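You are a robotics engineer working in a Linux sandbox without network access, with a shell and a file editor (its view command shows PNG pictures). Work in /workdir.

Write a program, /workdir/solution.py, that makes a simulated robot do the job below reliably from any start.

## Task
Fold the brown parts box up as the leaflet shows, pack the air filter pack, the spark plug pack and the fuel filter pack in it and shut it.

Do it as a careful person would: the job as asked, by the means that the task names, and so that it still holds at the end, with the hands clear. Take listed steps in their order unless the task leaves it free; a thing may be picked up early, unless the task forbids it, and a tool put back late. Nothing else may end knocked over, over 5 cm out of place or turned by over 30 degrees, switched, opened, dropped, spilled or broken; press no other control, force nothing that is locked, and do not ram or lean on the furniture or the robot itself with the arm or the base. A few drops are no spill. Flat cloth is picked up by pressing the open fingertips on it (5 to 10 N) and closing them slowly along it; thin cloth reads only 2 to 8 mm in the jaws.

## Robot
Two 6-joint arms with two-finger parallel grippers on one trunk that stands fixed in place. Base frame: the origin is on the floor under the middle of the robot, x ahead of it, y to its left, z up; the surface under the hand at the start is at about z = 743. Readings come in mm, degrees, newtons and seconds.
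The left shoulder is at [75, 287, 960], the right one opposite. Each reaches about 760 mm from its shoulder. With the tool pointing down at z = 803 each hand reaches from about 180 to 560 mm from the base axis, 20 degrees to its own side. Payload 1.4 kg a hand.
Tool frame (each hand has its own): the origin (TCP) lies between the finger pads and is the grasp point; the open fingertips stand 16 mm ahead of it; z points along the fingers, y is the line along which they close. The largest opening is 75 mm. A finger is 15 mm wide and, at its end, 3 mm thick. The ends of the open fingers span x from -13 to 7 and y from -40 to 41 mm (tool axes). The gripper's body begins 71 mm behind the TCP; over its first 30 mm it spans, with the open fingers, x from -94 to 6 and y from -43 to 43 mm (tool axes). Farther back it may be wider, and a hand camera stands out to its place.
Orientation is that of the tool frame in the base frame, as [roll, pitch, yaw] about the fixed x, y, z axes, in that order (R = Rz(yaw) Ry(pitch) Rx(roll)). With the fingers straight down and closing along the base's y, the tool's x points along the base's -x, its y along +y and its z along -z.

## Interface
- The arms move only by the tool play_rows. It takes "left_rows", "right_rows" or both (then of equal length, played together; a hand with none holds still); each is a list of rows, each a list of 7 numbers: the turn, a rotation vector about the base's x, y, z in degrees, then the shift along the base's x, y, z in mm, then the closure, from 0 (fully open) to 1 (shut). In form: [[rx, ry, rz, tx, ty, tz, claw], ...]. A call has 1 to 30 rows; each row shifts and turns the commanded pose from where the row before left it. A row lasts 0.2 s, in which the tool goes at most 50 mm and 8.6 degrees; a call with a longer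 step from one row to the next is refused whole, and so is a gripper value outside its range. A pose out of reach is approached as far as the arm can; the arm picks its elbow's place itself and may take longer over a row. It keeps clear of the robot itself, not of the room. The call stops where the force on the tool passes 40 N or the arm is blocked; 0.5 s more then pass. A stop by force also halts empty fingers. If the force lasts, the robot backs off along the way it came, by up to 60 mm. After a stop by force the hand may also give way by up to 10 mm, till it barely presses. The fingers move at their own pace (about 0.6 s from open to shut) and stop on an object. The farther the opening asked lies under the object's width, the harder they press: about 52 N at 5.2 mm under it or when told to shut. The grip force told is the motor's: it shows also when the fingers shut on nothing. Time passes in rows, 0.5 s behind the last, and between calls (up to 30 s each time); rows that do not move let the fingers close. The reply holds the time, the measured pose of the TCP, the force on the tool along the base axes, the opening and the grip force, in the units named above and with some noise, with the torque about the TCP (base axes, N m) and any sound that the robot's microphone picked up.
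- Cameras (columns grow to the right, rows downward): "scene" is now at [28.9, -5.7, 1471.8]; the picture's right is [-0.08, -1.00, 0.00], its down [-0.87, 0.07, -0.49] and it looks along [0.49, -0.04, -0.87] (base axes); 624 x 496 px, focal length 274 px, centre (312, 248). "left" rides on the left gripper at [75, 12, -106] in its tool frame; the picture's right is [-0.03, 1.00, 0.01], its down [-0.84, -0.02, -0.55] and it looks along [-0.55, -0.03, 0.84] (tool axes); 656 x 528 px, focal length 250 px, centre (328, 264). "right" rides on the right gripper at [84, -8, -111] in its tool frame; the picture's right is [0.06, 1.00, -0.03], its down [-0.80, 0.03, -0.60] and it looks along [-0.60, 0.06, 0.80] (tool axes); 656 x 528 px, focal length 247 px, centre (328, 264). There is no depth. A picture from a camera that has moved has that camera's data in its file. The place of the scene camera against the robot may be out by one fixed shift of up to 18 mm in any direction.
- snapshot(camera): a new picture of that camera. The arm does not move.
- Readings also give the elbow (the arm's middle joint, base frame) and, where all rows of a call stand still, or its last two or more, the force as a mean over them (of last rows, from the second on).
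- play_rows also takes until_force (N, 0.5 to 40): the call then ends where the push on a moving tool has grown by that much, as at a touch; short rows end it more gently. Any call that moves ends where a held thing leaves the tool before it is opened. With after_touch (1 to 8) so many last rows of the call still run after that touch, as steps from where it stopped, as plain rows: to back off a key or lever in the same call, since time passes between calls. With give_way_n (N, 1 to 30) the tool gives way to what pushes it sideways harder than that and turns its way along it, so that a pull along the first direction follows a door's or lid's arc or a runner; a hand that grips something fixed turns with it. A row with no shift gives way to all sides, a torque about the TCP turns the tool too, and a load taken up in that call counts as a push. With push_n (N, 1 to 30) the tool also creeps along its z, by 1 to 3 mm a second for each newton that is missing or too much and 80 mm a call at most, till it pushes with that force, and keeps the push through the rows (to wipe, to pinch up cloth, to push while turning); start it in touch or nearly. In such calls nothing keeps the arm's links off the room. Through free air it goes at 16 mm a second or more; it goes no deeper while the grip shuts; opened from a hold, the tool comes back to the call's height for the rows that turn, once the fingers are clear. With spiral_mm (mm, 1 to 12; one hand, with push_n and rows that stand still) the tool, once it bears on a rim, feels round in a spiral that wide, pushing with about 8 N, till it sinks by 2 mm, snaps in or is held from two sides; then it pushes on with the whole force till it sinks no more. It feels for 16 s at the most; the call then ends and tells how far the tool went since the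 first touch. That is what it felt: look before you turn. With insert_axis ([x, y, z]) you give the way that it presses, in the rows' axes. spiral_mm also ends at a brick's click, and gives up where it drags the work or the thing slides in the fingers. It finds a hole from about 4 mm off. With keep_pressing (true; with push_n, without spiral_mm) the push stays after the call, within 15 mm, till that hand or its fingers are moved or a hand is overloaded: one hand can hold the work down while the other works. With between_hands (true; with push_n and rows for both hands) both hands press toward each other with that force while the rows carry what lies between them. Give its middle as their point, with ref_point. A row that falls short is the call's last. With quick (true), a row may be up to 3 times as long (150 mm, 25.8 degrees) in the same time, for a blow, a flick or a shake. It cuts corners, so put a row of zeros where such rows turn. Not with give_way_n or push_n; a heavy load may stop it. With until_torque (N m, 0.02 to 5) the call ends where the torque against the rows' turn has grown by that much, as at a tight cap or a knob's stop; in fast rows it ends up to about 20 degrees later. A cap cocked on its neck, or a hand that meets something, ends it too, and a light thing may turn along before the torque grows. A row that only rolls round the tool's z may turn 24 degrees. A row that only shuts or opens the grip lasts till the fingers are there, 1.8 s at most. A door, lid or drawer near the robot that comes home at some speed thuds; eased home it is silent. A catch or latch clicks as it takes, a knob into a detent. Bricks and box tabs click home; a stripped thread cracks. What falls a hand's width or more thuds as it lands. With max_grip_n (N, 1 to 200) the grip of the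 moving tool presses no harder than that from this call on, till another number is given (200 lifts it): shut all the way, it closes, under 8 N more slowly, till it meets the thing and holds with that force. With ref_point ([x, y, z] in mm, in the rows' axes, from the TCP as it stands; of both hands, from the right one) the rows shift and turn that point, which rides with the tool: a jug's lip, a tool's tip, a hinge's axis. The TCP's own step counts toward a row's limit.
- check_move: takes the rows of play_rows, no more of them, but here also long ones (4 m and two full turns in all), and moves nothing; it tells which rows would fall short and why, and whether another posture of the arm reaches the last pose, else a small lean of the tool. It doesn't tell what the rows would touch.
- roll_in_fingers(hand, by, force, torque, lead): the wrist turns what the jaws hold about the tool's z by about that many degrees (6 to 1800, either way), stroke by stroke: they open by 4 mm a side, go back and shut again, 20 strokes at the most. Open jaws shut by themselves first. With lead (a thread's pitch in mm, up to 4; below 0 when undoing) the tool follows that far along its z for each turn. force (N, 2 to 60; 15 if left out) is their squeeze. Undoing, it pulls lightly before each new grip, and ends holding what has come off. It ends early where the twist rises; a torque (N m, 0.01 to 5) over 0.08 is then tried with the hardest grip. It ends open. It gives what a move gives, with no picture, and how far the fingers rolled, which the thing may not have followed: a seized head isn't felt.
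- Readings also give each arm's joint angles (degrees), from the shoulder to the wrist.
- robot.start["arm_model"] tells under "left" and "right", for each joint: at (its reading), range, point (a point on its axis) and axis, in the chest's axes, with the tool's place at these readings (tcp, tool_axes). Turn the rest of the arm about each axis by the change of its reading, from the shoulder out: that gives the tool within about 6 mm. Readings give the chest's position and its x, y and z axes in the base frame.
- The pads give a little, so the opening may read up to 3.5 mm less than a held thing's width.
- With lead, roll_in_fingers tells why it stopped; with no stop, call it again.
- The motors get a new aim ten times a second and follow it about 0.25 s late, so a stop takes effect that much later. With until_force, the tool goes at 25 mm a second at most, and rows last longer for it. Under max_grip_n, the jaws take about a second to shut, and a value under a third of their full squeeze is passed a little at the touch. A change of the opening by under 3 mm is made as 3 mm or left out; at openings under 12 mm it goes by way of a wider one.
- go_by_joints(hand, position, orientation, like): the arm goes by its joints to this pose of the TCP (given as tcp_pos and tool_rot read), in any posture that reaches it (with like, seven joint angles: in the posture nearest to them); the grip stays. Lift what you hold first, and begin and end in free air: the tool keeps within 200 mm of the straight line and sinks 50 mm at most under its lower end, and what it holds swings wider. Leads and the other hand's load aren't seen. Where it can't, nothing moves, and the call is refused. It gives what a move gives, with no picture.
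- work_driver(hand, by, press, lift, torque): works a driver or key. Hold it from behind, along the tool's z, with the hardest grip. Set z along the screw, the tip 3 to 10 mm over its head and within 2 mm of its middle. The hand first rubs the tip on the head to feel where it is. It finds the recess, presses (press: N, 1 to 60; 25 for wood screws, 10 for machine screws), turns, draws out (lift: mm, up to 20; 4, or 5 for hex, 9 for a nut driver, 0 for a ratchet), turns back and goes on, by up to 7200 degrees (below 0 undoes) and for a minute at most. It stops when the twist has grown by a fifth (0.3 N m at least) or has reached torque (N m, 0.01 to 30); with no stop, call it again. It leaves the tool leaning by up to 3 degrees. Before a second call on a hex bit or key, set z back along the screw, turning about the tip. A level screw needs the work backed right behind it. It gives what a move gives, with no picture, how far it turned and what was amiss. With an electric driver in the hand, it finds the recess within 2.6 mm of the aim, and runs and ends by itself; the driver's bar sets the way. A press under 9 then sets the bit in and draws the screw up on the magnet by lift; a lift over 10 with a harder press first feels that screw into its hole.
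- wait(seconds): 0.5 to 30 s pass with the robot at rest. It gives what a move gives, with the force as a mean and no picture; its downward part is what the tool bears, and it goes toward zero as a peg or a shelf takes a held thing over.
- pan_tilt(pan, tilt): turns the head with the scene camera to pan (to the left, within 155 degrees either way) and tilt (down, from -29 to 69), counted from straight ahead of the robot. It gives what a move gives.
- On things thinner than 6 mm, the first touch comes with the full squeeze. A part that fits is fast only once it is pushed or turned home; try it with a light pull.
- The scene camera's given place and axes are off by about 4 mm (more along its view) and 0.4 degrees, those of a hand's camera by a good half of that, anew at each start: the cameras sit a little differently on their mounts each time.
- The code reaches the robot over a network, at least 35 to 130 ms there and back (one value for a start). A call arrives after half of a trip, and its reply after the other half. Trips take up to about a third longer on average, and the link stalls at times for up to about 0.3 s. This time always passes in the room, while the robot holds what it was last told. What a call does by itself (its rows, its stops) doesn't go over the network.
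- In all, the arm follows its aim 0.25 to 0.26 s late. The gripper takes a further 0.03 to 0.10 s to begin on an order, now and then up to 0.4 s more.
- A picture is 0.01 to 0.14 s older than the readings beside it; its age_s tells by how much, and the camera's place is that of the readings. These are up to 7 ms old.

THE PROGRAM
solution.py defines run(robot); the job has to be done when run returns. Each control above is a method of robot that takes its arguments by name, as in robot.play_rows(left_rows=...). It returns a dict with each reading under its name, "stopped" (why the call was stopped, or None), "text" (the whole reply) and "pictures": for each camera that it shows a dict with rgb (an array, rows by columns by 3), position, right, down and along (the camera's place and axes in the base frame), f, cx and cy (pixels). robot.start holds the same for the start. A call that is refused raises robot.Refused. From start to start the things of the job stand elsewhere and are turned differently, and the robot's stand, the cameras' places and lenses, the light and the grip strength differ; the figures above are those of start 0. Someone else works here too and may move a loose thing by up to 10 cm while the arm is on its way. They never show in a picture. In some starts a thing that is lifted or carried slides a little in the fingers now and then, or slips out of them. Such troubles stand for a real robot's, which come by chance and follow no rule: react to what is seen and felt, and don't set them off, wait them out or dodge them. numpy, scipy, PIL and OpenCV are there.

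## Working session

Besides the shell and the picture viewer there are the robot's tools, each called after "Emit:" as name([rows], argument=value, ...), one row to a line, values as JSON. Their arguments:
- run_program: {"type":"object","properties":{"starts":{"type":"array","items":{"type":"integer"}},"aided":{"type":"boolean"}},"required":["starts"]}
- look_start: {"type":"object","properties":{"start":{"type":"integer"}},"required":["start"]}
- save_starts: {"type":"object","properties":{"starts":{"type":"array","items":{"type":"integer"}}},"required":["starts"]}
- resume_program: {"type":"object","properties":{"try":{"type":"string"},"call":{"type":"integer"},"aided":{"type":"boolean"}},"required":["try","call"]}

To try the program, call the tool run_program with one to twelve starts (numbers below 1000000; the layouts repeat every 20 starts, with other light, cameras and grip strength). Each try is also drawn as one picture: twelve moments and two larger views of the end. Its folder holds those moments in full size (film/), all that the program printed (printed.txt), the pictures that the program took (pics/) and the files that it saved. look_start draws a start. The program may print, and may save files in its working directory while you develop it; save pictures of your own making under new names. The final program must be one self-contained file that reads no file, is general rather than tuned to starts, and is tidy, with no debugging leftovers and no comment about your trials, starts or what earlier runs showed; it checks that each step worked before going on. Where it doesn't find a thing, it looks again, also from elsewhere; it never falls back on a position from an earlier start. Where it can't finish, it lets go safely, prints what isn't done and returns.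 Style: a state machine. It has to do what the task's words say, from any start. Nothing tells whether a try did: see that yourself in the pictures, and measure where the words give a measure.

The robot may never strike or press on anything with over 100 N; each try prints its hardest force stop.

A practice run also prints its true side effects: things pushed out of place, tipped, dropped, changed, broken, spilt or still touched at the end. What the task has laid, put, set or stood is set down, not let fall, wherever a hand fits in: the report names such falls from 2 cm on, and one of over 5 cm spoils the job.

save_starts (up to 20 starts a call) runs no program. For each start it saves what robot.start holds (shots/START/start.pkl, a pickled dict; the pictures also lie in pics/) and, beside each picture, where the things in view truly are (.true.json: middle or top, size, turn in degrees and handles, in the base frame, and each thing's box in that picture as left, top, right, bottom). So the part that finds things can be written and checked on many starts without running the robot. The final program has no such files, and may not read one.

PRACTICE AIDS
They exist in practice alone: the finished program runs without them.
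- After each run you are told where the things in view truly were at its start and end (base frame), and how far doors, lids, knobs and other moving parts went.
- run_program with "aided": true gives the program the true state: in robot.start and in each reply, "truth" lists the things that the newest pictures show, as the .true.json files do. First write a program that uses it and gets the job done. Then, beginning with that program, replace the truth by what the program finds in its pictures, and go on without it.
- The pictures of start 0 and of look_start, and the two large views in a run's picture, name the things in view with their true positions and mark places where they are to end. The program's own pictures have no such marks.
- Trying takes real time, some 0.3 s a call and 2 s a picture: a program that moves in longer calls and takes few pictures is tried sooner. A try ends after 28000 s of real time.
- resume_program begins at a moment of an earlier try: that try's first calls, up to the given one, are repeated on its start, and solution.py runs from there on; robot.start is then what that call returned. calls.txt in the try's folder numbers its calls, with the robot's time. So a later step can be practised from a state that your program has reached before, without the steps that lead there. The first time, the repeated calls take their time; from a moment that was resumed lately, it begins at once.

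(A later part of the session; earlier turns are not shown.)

```bash
cd /workdir && ls && wc -l src/*.py
```

```text
build.py
dry.py
ed.py
k.pkl
p.sh
pics
pr.sh
q.sh
runs
shots
solution.py
src
src_bak055
start0
tmp
   231 src/arm.py
    84 src/dev.py
    16 src/exp.py
    44 src/exp1.py
    10 src/exp2.py
   106 src/find.py
   293 src/fold.py
   465 src/job.py
    69 src/job0.py
   465 src/job1.py
   102 src/kin.py
   222 src/main.py
    53 src/model.py
   190 src/pack.py
   415 src/view.py
   350 src/work.py
    11 src/x.py
  3126 total
```

```bash
cd /workdir && cat src/main.py && cat src/dev.py && cat q.sh build.py
```

```text
# ---- The job, as a state machine ----

STATES = {"survey": "finding the box and the packs", "clear": "making room", "place": "laying the box ready",
          "sides": "folding the sides up", "ears": "folding the ears in", "front": "rolling the front wall over",
          "lock": "locking its tabs", "pack": "packing", "wings": "folding the wings and the flap",
          "back": "folding the back wall up", "shut": "shutting the lid", "press": "pressing the lid home"}
MOST_FAILURES = 5
MOST_VISITS = 14


class Job(Packer):
    """Each state does what is left of one step, checks it and names the next state."""

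    def __init__(self, robot):
        super().__init__(robot)
        self.goal = None
        self.packed = []
        self.visits = Counter()

    def unfolded(self, *names):
        return [name for name in names if self.angles[name] < (50 if name[:4] in ("side", "flap") else 70)]

    def astray(self):
        return gap(self.box @ pose([0, 40, 0]), self.goal @ pose([0, 40, 0]))

    def survey(self):
        self.bench = None
        self.calibrate(self.find_box(), self.before_robot(*WORK_POSES[0]), FAR_STANDS)
        self.seek(PACKS)
        self.bench = Bench(next(self.look_around()), self.box, self.packs.values())
        self.goal = self.choose_work_pose()
        note("goal", self.goal[:2, 3], np.degrees(self.goal[1, 0]))
        return "clear"

    def clear(self):
        zone = self.work_zone(*[self.on_the_way(self.goal, t) for t in np.linspace(0.1, 1, 10)])
        for name, pack in self.packs.items():
            if name not in self.packed and (zone & self.bench.cover([pack.corners(-5)])).any():
                self.move_pack(name, self.free_spots(name, zone | self.bench.cover(blank_shapes(self.box), 14)))
                self.seek(self.loose_packs())
                return "clear"
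        return "place"

    def place(self):
        view = self.find_box()
        shift, turn = self.astray()
        note("off", round(shift), round(turn))
        if shift > 6 + self.visits["place"] or turn > 2.2 + self.visits["place"] / 4:
            self.slide(self.goal)
            return "place"
        if not any(self.angles.values()):
            self.calibrate(view, self.box, NEAR_STANDS)
        return "sides"

    def sides(self):
        for name in self.unfolded("side+", "side-"):
            if self.angles[name] < 10:
                self.pry(name, self.fore, -25 - 5 * sign_of(name))
        for name in self.unfolded("side+", "side-"):
            self.fold_side(name)
        return "sides" if self.unfolded("side+", "side-") else "ears"

    def ears(self):
        for hand, ear, stop in ((self.aft, "bear", 162.0), (self.fore, "fear", 154.0)):
            names, holder = self.unfolded(ear + "-", ear + "+"), self.other(hand)
            if names:
                if hand == self.fore and self.angles["inner"] == 0:
                    self.pry("inner", hand, -25, 39.0)
                self.park(hand)
                self.hold(holder, (0, 70 * self.end(holder)), self.across(holder, 5, 32), 22.0)
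                for name in names:
                    self.fold_ear(name, hand, stop)
                self.park(hand)
                self.let_go(holder)
                return "ears"
        return "front" if self.unfolded("front") else "lock"

    def hold_floor(self):
        self.park(self.fore)
        self.hold(self.aft, (0, 40), self.across(self.aft, 5, 32), 24.0)

    def front(self):
        if self.angles["front"] + self.angles["rim"] + self.angles["inner"] == 0:
            self.pry("inner", self.fore, -25, 34.0)
        self.hold_floor()
        self.rig.clicks = 0
        self.roll_front()
        self.latch_front()
        self.withdraw(self.aft)
        return "lock"

    def lock(self):
        rim, R = np.array([0, -76.5, 55.0]), self.across(self.fore)
        self.hover(self.fore, rim, R, claw=1.0)
        self.sight_box(self.fore, 7.0)
        if self.press_down(self.fore, rim, R, 28.0) < 30:
            raise Trouble("the finger has not met the top of the front wall")
        if self.rig.clicks < 2 and self.visits["lock"] < 3:
            self.hold_floor()
            self.clamp()
            self.latch_front()
            self.withdraw(self.aft)
            return "lock"
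        self.rise(self.fore)
        self.confirm(self.fore, "front")
        return "pack"

    def loose_packs(self):
        return [name for name in PACKS if name not in self.packed]

    def pack(self):
        for name in self.loose_packs():
            self.seek([name])
            if not self.is_boxed(name, self.packs[name]):
                self.box_pack(name)
            self.packed.append(name)
        return "wings"

    def wings(self):
        self.park(*HANDS)
        names = self.unfolded("wing+", "wing-", "flap")
        for name in names:
            if self.angles[name] < 10:
                self.pry(name, self.aft, 235 * abs(sign_of(name)), 32.0)
        for name in names:
            self.fold_lid_panel(name)
        return "wings" if names else "back"

    def back(self):
        self.clamp()
        if self.angles["back"] < 10:
            self.lift_lid()
        self.raise_back()
        self.unclamp()
        self.confirm(self.fore, "back")
        return "shut"

    def shut(self):
        self.swing_lid()
        self.judge_lid()
        return "press" if self.angles["back"] + self.angles["lid"] > 155 else "back"

    def press(self):
        top = np.array([0, -60.0, 54.0])
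        self.inspect()
        self.hover(self.fore, top, hand_frame(), claw=1.0, height=60)
        self.press_down(self.fore, top, hand_frame(), 3.0 + 2 * self.visits["press"])
        self.inspect()
        if self.angles["back"] + self.angles["lid"] < 177:
            raise Trouble("the lid does not stay down")
        self.park(*HANDS)
        return "done"

    def judge_lid(self):
        """Reads from the head camera how the back wall and the lid stand."""
        self.park(*HANDS, safe=230)
        view = next(self.look_around())
        self.angles.update(self.judge(view, {"back": (*range(0, 80, 8), 88), "lid": range(0, 91, 10)}))
        if self.locate(view, 10.0) < 0.35:
            raise Trouble("the box is not where it was")

    def inspect(self):
        """Measures the nearly shut lid from beside the box."""
        self.hover(self.fore, np.array([-70, -190, 70.0]), hand_frame(75, (0, 35)), claw=0.0, height=20)
        self.rig.rest()
        view = self.look(self.fore)
        self.locate(view, 12.0, {"lid": 5})
        if self.locate(view, 3.0, {"lid": 5, "back": 1.5}) < 0.45:
            raise Trouble("the box does not look shut")

    # Trouble

    def stand_clear(self):
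        """Sets down what is carried, lets go and takes both hands clear, as far as that goes."""
        holder_last = sorted(HANDS, key=lambda hand: -self.arm[hand].push[2])
        for step in ([self.put_back] if self.load else []) + [partial(self.withdraw, hand) for hand in holder_last]:
            try:
                step()
            except (Trouble, self.rig.robot.Refused) as trouble:
                print(f"While letting go: {trouble}")
        self.rig.carrying = False

    def take_stock(self, state):
        """Looks at how things stand after a failure; gives the state from which to go on."""
        if state == "survey":
            return state
        if state in ("back", "shut", "press"):
            self.judge_lid()
            return "press" if self.angles["back"] + self.angles["lid"] > 155 else "back"
        if state in ("front", "lock"):
            self.angles["front"] = 45.0
        view = self.find_box()
        if state in ("front", "lock"):
            self.angles.update(self.judge(view, {"front": range(0, 91, 15), "rim": (0, 50, 90), "inner": (0, 50, 90)}))
            state = "front" if self.unfolded("front") else "lock"
        shift, turn = self.astray()
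        if state in ("clear", "place") or (shift > 35 or turn > 7) and not self.packed:
            self.seek(PACKS)
            return "clear"
        return state


def run(robot):
    job, state, failures, failed = Job(robot), "survey", Counter(), False
    while state != "done":
        if failures[state] >= MOST_FAILURES or job.visits[state] >= MOST_VISITS:
            job.stand_clear()
            print("Not done:", ", ".join(list(STATES.values())[list(STATES).index(state):]) + ".")
            return
        try:
            if failed:
                state, failed = job.take_stock(state), False
            job.visits[state] += 1
            state = getattr(job, state)()
        except (Trouble, robot.Refused) as trouble:
            print(f"Trouble in {STATES[state]}: {trouble}")
            failures[state] += 1
            failed = True
            job.stand_clear()
    print("The box is folded, packed and shut.")

import pickle, base64, zlib, io, traceback, sys, copy
np.set_printoptions(suppress=True, linewidth=200, precision=1)
SHORT = {'left side': 'side-', 'right side': 'side+', 'left front ear': 'fear-', 'right front ear': 'fear+', 'left back ear': 'bear-', 'right back ear': 'bear+', 'front wall': 'front', 'wall top': 'rim', 'inner wall': 'inner', 'back wall': 'back', 'lid': 'lid', 'lid flap': 'flap', 'left lid wing': 'wing-', 'right lid wing': 'wing+'}
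class Proxy:
    def __init__(s, robot, n=0):
        s._r = robot; s.n = n; s.start = robot.start; s.Refused = robot.Refused; s.truth = {}; s.t = 0
        s._note(robot.start)
    def _note(s, r):
        for t in r.get('truth', []) or []:
            s.truth[t['name'].replace('brown parts box ', '')] = t
        s.t = r.get('t', s.t)
        known = ('t:', 'chest', 'head', 'taken') + tuple(h + k for h in ('left_', 'right_') for k in ('tcp_pos', 'tool_rot', 'contact_force', 'wrist_torque', 'grip_', 'joint a', 'elbow', 'mean force')) + ('left joints allow', 'right joints allow')
        for line in r.get('text', '').splitlines():
            if not line.startswith(known): print('   #', s.n, line[:200])
    def __getattr__(s, k):
        f = getattr(s._r, k)
        def g(**kw):
            r = f(**kw); s.n += 1; s._note(r); return r
        return g
class _P(pickle.Pickler):
    def persistent_id(s, o):
        if isinstance(o, Proxy): return 'robot'
        if isinstance(o, type) and o.__name__ in globals() and globals()[o.__name__] is o and o.__module__ == Proxy.__module__: return 'c:' + o.__name__
class _U(pickle.Unpickler):
    def persistent_load(s, i): return s.robot if i == 'robot' else globals()[i[2:]]
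def save_state(job, tag):
    f = io.BytesIO(); _P(f).dump(job.__dict__)
    open('state_%s_%d.pkl' % (tag, job.rig.robot.n), 'wb').write(zlib.compress(f.getvalue()))
    open('views.pkl', 'wb').write(pickle.dumps(VIEWS))
def load_state(robot):
    u = _U(io.BytesIO(zlib.decompress(base64.b64decode(RESUME[1])))); u.robot = Proxy(robot, RESUME[0])
    job = Job(u.robot) if 'arm_model' in robot.start else Job.__new__(Job); job.__dict__.update(u.load())
    return job
LAST = {}; VIEWS = []; STOP = None
def true_angles(job):
    swap = {'+': '-', '-': '+'} if job.flip[1, 1] < 0 else {}
    return {SHORT[k][:-1] + swap.get(SHORT[k][-1], SHORT[k][-1]): t['now'] for k, t in job.rig.robot.truth.items() if k in SHORT}
def note(*a, end='\n'):
    print(' ' if end else '', *a, end=end)
def _truth(job, *cams, tag=''):
    r = job.rig.robot
    if not r.truth: return
    for c in cams or ('scene',): job.look(c); VIEWS[-1]['tag'] = tag
    b = r.truth.get('brown parts box', {})
    print('T', tag, 'n%d' % r.n, *['%.0f' % v for v in (*b['centre'], b['yaw'], b['tilt'])] if b else '', 'd', (job.box[:3, 3] - b['centre']).round() if b else '',
          ' '.join('%s=%.0f' % (k, v) for k, v in true_angles(job).items() if abs(v - LAST.get(k, 0)) > 1.9 and LAST.update({k: v}) is None))
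    for k in PACKS:
        t = r.truth.get(k)
        if t and np.abs(np.array(t['centre']) - LAST.get(k, 0)).max() > 2: LAST[k] = t['centre']; print('T  ', k[:5], t['centre'], t['yaw'], t['tilt'], t['size'])
note.truth = _truth
_look = Workplace.look
def _logged_look(job, camera):
    v = _look(job, camera); r = job.rig.robot
    VIEWS.append(dict(n=r.n, cam=camera, C=v.camera(), f=v.f, centre=v.centre, gripper=cv2.imencode('.png', v.gripper)[1], box=job.box.copy(), angles=dict(job.angles), true=true_angles(job), tag='',
                      truth=copy.deepcopy({k: r.truth[k] for k in ('brown parts box', *PACKS) if k in r.truth}), hands={h: (a.true_pose(), a.width, a.q_read.copy()) for h, a in job.arm.items()}))
    return v
Workplace.look = _logged_look
def _after(name):
    f = getattr(Job, name)
    def g(job, *a, **k):
        out = f(job, *a, **k)
        hand = next((x for x in a if isinstance(x, str) and x in HANDS), None)
        _truth(job, 'scene', tag=name + (':' + a[0] if a and isinstance(a[0], str) else ''))
        return out
    setattr(Job, name, g)
for _n in ('pry', 'fold_side', 'fold_ear', 'latch_front', 'press_down', 'fold_lid_panel', 'raise_back', 'swing_lid', 'inspect'): _after(_n)
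def run(robot):
    job, state = (load_state(robot), RESUME[2]) if RESUME else (Job(Proxy(robot)), 'survey')
    failures, failed = Counter(), False
    if not hasattr(job, 'visits'): job.visits = Counter()
    try:
        while state not in (None, 'done', STOP) and failures[state] < 3 and job.visits[state] < 8:
            try:
                if failed: state, failed = job.take_stock(state), False
                print('== ', state, 'call', job.rig.robot.n, 't', job.rig.robot.t); job.visits[state] += 1
                state = getattr(job, state)()
                _truth(job, tag='end'); save_state(job, state)
            except (Trouble, robot.Refused) as e:
                print('!! Trouble', state, job.rig.robot.n, e, *[f.name for f in traceback.extract_tb(e.__traceback__)][2:]); failures[state] += 1; failed = True
                job.stand_clear(); _truth(job, tag='clear'); save_state(job, 'trouble')
    except Exception: traceback.print_exc(file=sys.stdout); save_state(job, 'error')
    print('FINAL', state, ' '.join('%s=%.0f' % kv for kv in true_angles(job).items()))
    print(' ' * 3000)
#!/bin/bash
# q.sh RUN [grep pattern]: compact log
for d in $(ls -d runs/${1}*); do echo "## $d"; sed 's/ *$//' $d/printed.txt | grep -v '^$' | grep -v -E '^  survey|\^|^    |^  File|Traceback' | grep -E "${2:-.}" | sed -E 's/\[ +/[/g; s/  +/ /g; s/\. / /g; s/\.\]/]/g; s/ filter pack| plug pack//g; s/the commanded pose is now the measured one//' | cut -c1-${W:-170}; done
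import sys,glob,base64,os,re
# build.py final | [stop=STATE] [from=RUN:TAG[:CALL]] [as=STATE] [extra=mod]
o=dict(a.split('=') if '=' in a else (a,1) for a in sys.argv[1:])
mods=['kin','model','arm','view','find','work','fold','pack','main']
rd=lambda m:open(f'/workdir/src/{m}.py').read()
src=''.join(map(rd,mods))
if 'final' in o:
    src=re.sub(r'(?m)^ *note(\.truth)?\(.*\n','',src)
else:
    res='None'
    if 'from' in o:
        r,tag,*c=o['from'].split(':')
        f=sorted(glob.glob(f'/workdir/runs/{r}*/state_{tag}_{c[0] if c else "*"}.pkl'),key=lambda f:int(f[:-4].split('_')[-1]))[0]; n=int(f[:-4].split('_')[-1])
        res=repr((n,base64.b64encode(open(f,'rb').read()).decode(),o.get('as',tag))); print('resume',os.path.basename(os.path.dirname(f)),n)
    src+=rd('dev')+(rd(o['extra']) if 'extra' in o else '')+f'\nRESUME={res}\nSTOP={o.get("stop")!r}\n'
open('/workdir/solution.py','w').write(src)
```

```bash
cd /workdir && cat src/kin.py src/model.py src/arm.py
```

```text
import itertools
import re
from collections import Counter
from functools import partial

import numpy as np
import cv2
from scipy.spatial.transform import Rotation as Rot

DOWN = np.diag([-1.0, 1.0, -1.0])
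JOINTS = [0, 1, 3, 4, 5, 6]


def rot(vec_deg):
    return cv2.Rodrigues(np.radians(np.asarray(vec_deg, float)))[0]


def rotvec(R):
    return Rot.from_matrix(R).as_rotvec(degrees=True)


def rx(a):
    return rot([a, 0, 0])


def ry(a):
    return rot([0, a, 0])


def rz(a):
    return rot([0, 0, a])


def pose(p=(0, 0, 0), R=None):
    T = np.eye(4)
    T[:3, 3] = p
    if R is not None:
        T[:3, :3] = R
    return T


def inv(T):
    return pose(-T[:3, :3].T @ T[:3, 3], T[:3, :3].T)


def apply(T, P):
    return np.asarray(P, float) @ T[:3, :3].T + T[:3, 3]


def unit(v):
    v = np.asarray(v, float)
    return v / np.linalg.norm(v)


def turn_about(point, axis, deg):
    R = rot(np.asarray(axis, float) * deg)
    return pose(point - R @ point, R)


class Chain:
    """Kinematics of one arm, in the base frame."""

    def __init__(self, model, chest):
        self.at = np.array(model["at"], float)[JOINTS]
        self.range = np.array(model["range"], float)[JOINTS]
        self.point = apply(chest, np.array(model["point"], float)[JOINTS])
        self.axis = np.array([unit(chest[:3, :3] @ np.array(model["axis"][j])) for j in JOINTS])
        u, _, vt = np.linalg.svd(np.array(model["tool_axes"], float).T)
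        self.home = chest @ pose(model["tcp"], u @ vt)

    def frames(self, q):
        """Tool pose, and each joint's point and axis."""
        T = np.eye(4)
        points, axes = np.zeros((6, 3)), np.zeros((6, 3))
        for j in range(6):
            points[j], axes[j] = apply(T, self.point[j]), T[:3, :3] @ self.axis[j]
            T = T @ turn_about(self.point[j], self.axis[j], q[j] - self.at[j])
        return T @ self.home, points, axes

    def fk(self, q):
        return self.frames(q)[0]

    def jacobian(self, q):
        T, points, axes = self.frames(q)
        return T, np.vstack([np.cross(axes, T[:3, 3] - points).T * np.pi / 180, axes.T])

    def ik(self, goal, q, rounds=40):
        """Joint angles nearest to q for the goal, and what is missed (mm)."""
        q = np.array(q, float)
        weight = np.array([1, 1, 1, 3, 3, 3.0])
        for _ in range(rounds):
            T, J = self.jacobian(q)
            e = np.r_[goal[:3, 3] - T[:3, 3], rotvec(goal[:3, :3] @ T[:3, :3].T)] * weight
            if np.linalg.norm(e) < 0.03:
                break
            J = J * weight[:, None]
            dq = np.linalg.solve(J.T @ J + 0.02 * np.eye(6), J.T @ e)
            q = q + dq * min(1.0, 25.0 / max(np.abs(dq).max(), 1e-9))
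        return q, float(np.linalg.norm(e))

    def margin(self, q):
        return float(np.minimum(q - self.range[:, 0], self.range[:, 1] - q).min())


# ---- The box as a chain of flat panels (mm; x across, y toward the lid, z up, origin mid-floor) ----

THICK = 2.8


def _mirror(points, sx, sy):
    return [(x * sx, y * sy) for x, y in points]


def _both_sides(half):
    return half + _mirror(half, -1, 1)[::-1]


def _panels():
    """name: (parent, point on the crease, outward direction, outline in the flat blank)."""
    table = {"floor": (None, (0, 0), (0, 0), _both_sides([(96.5, -81.5), (96.5, 81.5)]))}
    table["front"] = ("floor", (0, -81.5), (0, -1), _both_sides([(97.8, -81.5), (97.8, -134.5)]))
    table["rim"] = ("front", (0, -134.5), (0, -1), _both_sides([(93, -134.5), (93, -141.5)]))
    table["inner"] = ("rim", (0, -141.5), (0, -1), _both_sides([(93, -141.5), (91, -193.5)]))
    table["back"] = ("floor", (0, 81.5), (0, 1), _both_sides([(97.8, 81.5), (97.8, 135)]))
    table["lid"] = ("back", (0, 135), (0, 1), _both_sides([(92, 135), (92, 288.5)]))
    table["flap"] = ("lid", (0, 288.5), (0, 1), _both_sides([(88, 288.5), (77, 333.5)]))
    ear = [(99.5, 78.5), (99.5, 138), (137, 138), (147.5, 119), (147.5, 78.5)]
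    wing = [(91.5, 282), (137.5, 264), (137.5, 190), (128, 170), (115, 152), (105, 143), (91.5, 139)]
    for s, tag in ((1, "+"), (-1, "-")):
        side = [(96.5, -78.5), (149.5, -78.5), (149.5, 78.5), (96.5, 78.5)]
        table["side" + tag] = ("floor", (96.5 * s, 0), (s, 0), _mirror(side, s, 1))
        table["fear" + tag] = ("side" + tag, (0, -78.5), (0, -1), _mirror(ear, s, -1))
        table["bear" + tag] = ("side" + tag, (0, 78.5), (0, 1), _mirror(ear, s, 1))
        table["wing" + tag] = ("lid", (91.5 * s, 0), (s, 0), _mirror(wing, s, 1))
    return table


PANELS = _panels()
NAMES = list(PANELS)


def panel_poses(angles):
    """Each panel's map from flat-blank to box coordinates, for these fold angles."""
    out = {}
    for name, (parent, point, away, _) in PANELS.items():
        if parent is None:
            out[name] = np.eye(4)
        else:
            axis = np.array([away[1], -away[0], 0.0])
            out[name] = out[parent] @ turn_about(np.array([*point, 0.0]), axis, angles.get(name, 0.0))
    return out


def stacked_poses(angles):
    return np.array(list(panel_poses(angles).values()))


# ---- Arms ----

HANDS = ("left", "right")
TIP = np.array([4.0, 0.0, 16.0])     # end of the shut fingers, tool frame
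OPENING = 75.0
UP = np.array([0.0, 0.0, 1.0])
LEVEL = np.array([1.0, 1.0, 0.0])
HAND_CORNERS = np.array([[0, 86, -80], [0, -86, -80], [110, 0, -106], [100, 30, -135], [100, -30, -135], [-110, 0, -80]], float)
TRUNK = (152.0, 410.0, 922.0)        # the robot's body reaches this far ahead, sideways and up
PLAY = 0.14
STIFFNESS = np.array([80.0, 75.0, 80.0, 13.0, 10.0, 10.0])


class Trouble(Exception):
    """A step cannot be carried out."""


def first(results):
    return next((r for r in results if r is not None), None)


def between(A, B, t):
    return pose(A[:3, 3] + (B[:3, 3] - A[:3, 3]) * t, rot(rotvec(B[:3, :3] @ A[:3, :3].T) * t) @ A[:3, :3])


def gap(A, B):
    return np.linalg.norm(B[:3, 3] - A[:3, 3]), np.linalg.norm(rotvec(B[:3, :3] @ A[:3, :3].T))


def tool_at(point, R, local=TIP):
    """Tool pose with orientation R that puts a point of the tool at the given place."""
    return pose(np.asarray(point, float) - R @ local, R)


def near_trunk(T):
    return (np.abs(apply(T, HAND_CORNERS)) < TRUNK).all(1).any()


class Way:
    """A way point: true tool pose, closure, and the force that the fingertips are to exert there."""

    def __init__(self, T=None, claw=None, push=None, at=TIP, step=None, rows=1, exact=True):
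        self.T, self.claw, self.push, self.at, self.step, self.rows = T, claw, push, at, step, rows
        self.exact = exact               # if not, what lies out of reach on the way there is left out
        self.also = None                 # a second point and its force


class Arm:
    """One arm: its readings, its commanded pose and the calibration that links them to the truth."""

    def __init__(self, name, start):
        self.name = name
        self.side = 1 if name == "left" else -1
        chest = pose(start["chest position"], np.array(start["chest axes"]).T)
        self.chain = Chain(start["arm_model"][name], chest)
        self.base_offset = np.zeros(6)   # true joint angles less their readings, over all postures
        self.offset = np.zeros(6)        # and in the present one
        self.mount = np.zeros(6)         # the camera's shift and turn on its bracket
        self.claw = 0.0
        self.swing = 0.0                 # way the first joint last turned, for its play
        self.q_read = None
        self.read(start)
        self.sync()

    def read(self, reply):
        n = self.name
        q = np.array(reply[n + "_joint angles"], float)[JOINTS]
        if self.q_read is not None:
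            self.swing = float(np.clip(self.swing + (q[0] - self.q_read[0]) / PLAY, -1, 1))
        self.q_read = q
        R = Rot.from_euler("xyz", reply[n + "_tool_rot"], degrees=True).as_matrix()
        self.as_read = pose(reply[n + "_tcp_pos"], R)
        self.force = np.array(reply.get(n + "_mean force", reply[n + "_contact_force"]), float)
        self.width = float(reply[n + "_grip_width"])

    def sync(self):
        self.aim, self.q, self.push = self.as_read.copy(), self.q_read.copy(), np.zeros(6)

    def wind_up(self, q, push):
        """How far to command the soft joints past q so that the fingertips push with this force."""
        if not np.any(push):
            return np.zeros(6)
        T, points, axes = self.chain.frames(q)
        torque = (np.cross(axes, T[:3, 3] - points) @ push[:3] + axes @ push[3:]) / 1000
        return np.degrees(torque / STIFFNESS)

    def state(self):
        _, points, axes = self.chain.frames(self.q_read)
        return points, axes, self.as_read.copy(), self.swing

    def true_pose(self, state=None, offset=None):
        points, axes, T, swing = state or self.state()
        dq = (self.offset if offset is None else offset) - np.array([PLAY * swing, 0, 0, 0, 0, 0])
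        for j in range(5, -1, -1):
            T = turn_about(points[j], axes[j], dq[j]) @ T
        return T

    def goal(self):
        """Where the tool truly is if it has reached its command."""
        return self.chain.fk(self.q + self.offset)

    def solve(self, T, q=None):
        """Commanded joint angles for a true pose, or None if out of reach."""
        q, miss = self.chain.ik(T, (self.q if q is None else q) + self.offset)
        q = q - self.offset
        return q if miss < 0.5 and self.chain.margin(q) > 0.5 and q[2] > 8 and not near_trunk(T) else None

    def leans(self, T, local, most):
        """The pose, and then the same leaned more and more about a point of the tool, the way that eases the reach."""
        point = apply(T, local)
        toward = (self.chain.point[0] - point) * LEVEL
        axis = unit(np.cross(UP, toward)) if np.linalg.norm(toward) > 370 else np.array([0.0, 1.0, 0.0])
        return (turn_about(point, axis, angle) @ T for angle in np.arange(0, most + 1, 2.0))

    def solve_anew(self, T):
        """The same, from the usual elbow-up posture."""
        shoulder = self.chain.point[0]
        wrist = apply(T, [-44, 0, -190]) - shoulder
        heading = np.degrees(np.arctan2(wrist[1], wrist[0]))
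        turn = heading * np.sign(self.chain.axis[0][2])
        for roll in (0, 80, -80):
            q = self.solve(T, np.array([turn, 45, 85, 50, 90, roll], float))
            if q is not None:
                return q
        return None


class Rig:
    """The robot, moved in calibrated coordinates."""

    def __init__(self, robot):
        self.robot = robot
        self.arm = {h: Arm(h, robot.start) for h in HANDS}
        self.clicks = 0
        self.stopped = None
        self.carrying = False            # a card that gives way between the jaws is not a lost load

    def take(self, reply):
        for arm in self.arm.values():
            arm.read(reply)
        self.stopped = reply["stopped"]
        self.clicks += sum(line.count("click") for line in reply["text"].splitlines() if line.startswith("heard"))
        return reply

    def play(self, tracks, **options):
        """Plays lists of (joint angles, closure, push), one entry a row. False if the robot stopped short."""
        done, count = 0, max(map(len, tracks.values()))
        while done < count:
            rows, entry = {h: [] for h in tracks}, []
            while done < count:
                states = {h: track[min(done, len(track) - 1)] for h, track in tracks.items()}
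                ends = {h: self.arm[h].chain.fk(q + self.arm[h].wind_up(q, push)) for h, (q, _, push) in states.items()}
                shift, turn = np.max([gap(self.arm[h].aim, T) for h, T in ends.items()], 0)
                pieces = int(max(shift / 48, turn / 8.3)) + 1
                if len(entry) + pieces > 30:
                    break
                for h, T in ends.items():
                    arm = self.arm[h]
                    arm.q, arm.claw, arm.push = states[h]
                    step = np.r_[rotvec(T[:3, :3] @ arm.aim[:3, :3].T), T[:3, 3] - arm.aim[:3, 3]] / pieces
                    rows[h] += [[*step.tolist(), float(np.clip(arm.claw, 0, 1))]] * pieces
                    arm.aim = T
                done += 1
                entry += [done] * pieces
            reply = self.take(self.robot.play_rows(**{h + "_rows": r for h, r in rows.items()}, **options))
            if self.stopped or "out of reach" in reply["text"]:
                for h in tracks:
                    self.arm[h].sync()
                slipped = re.search(r"row (\d+).*held thing left", reply["text"])
                if self.carrying or not slipped:
                    return False
                done = entry[min(int(slipped.group(1)), len(entry)) - 1]
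                done -= done == count and len(entry) > 1
        return True

    def track(self, hand, points, step=30.0, turn=6.0):
        """Rows through way points, in straight pieces."""
        arm = self.arm[hand]
        T, q, c, F = arm.goal(), arm.q, arm.claw, arm.push
        out = []
        for w in points:
            goal = T if w.T is None else w.T
            c1 = c if w.claw is None else w.claw
            F1 = np.zeros(6) if w.push is None else np.r_[w.push, np.cross(goal[:3, :3] @ w.at, w.push)]
            if w.also:
                F1 = F1 + np.r_[w.also[1], np.cross(goal[:3, :3] @ w.also[0], w.also[1])]
            shift, angle = gap(T, goal)
            n = max(int(max(shift / (w.step or step), angle / turn, np.linalg.norm((F1 - F)[:3]) / 5) - 1e-6) + 1, w.rows)
            for k in range(1, n + 1):
                reached = first(arm.solve(P, q) for P in arm.leans(between(T, goal, k / n), w.at, 8 if w.exact else 20))
                if reached is None and w.exact and shift + angle > 0.1:
                    raise Trouble(f"the {hand} hand cannot reach {np.round(goal[:3, 3])}")
                q = q if reached is None else reached
                out.append((q, c + (c1 - c) * k / n, F + (F1 - F) * k / n))
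            T, c, F = goal, c1, F1
        return out

    def move(self, hand, points, step=30.0, turn=6.0, **options):
        return self.play({hand: self.track(hand, points, step, turn)}, **options)

    def joint_track(self, hand, q_goal, claw=None):
        """Rows that turn the joints evenly, bowed out as far as it takes to pass the robot's body."""
        arm = self.arm[hand]
        middle = (arm.q + q_goal) / 2

        def curve(n):
            return [arm.q + (q_goal - arm.q) * t + 4 * t * (1 - t) * bow for t in np.linspace(0, 1, n + 1)]

        for out in range(0, 81, 20):
            bow = arm.chain.ik(pose([out, 0, out / 2]) @ arm.chain.fk(middle), middle)[0] - middle
            if not any(near_trunk(arm.chain.fk(q + arm.offset)) for q in curve(14)[1:-1]):
                break
        n = 1
        while True:
            Ts = [arm.chain.fk(q) for q in curve(n)]
            worst = max(max(d / 40, a / 7.5) for d, a in map(gap, Ts, Ts[1:]))
            if worst <= 1:
                return [(q, arm.claw if claw is None else claw, np.zeros(6)) for q in curve(n)[1:]]
            n = max(n + 1, int(n * worst))

    def grip(self, hand, claw, **options):
        return self.play({hand: [(self.arm[hand].q, claw, self.arm[hand].push)] * 2}, **options)

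    def rest(self, seconds=0.5):
        self.take(self.robot.wait(seconds=seconds))

    def look(self, camera):
        picture = self.robot.snapshot(camera=camera)["pictures"][camera]
        return View(picture, self.arm.get(camera))
```

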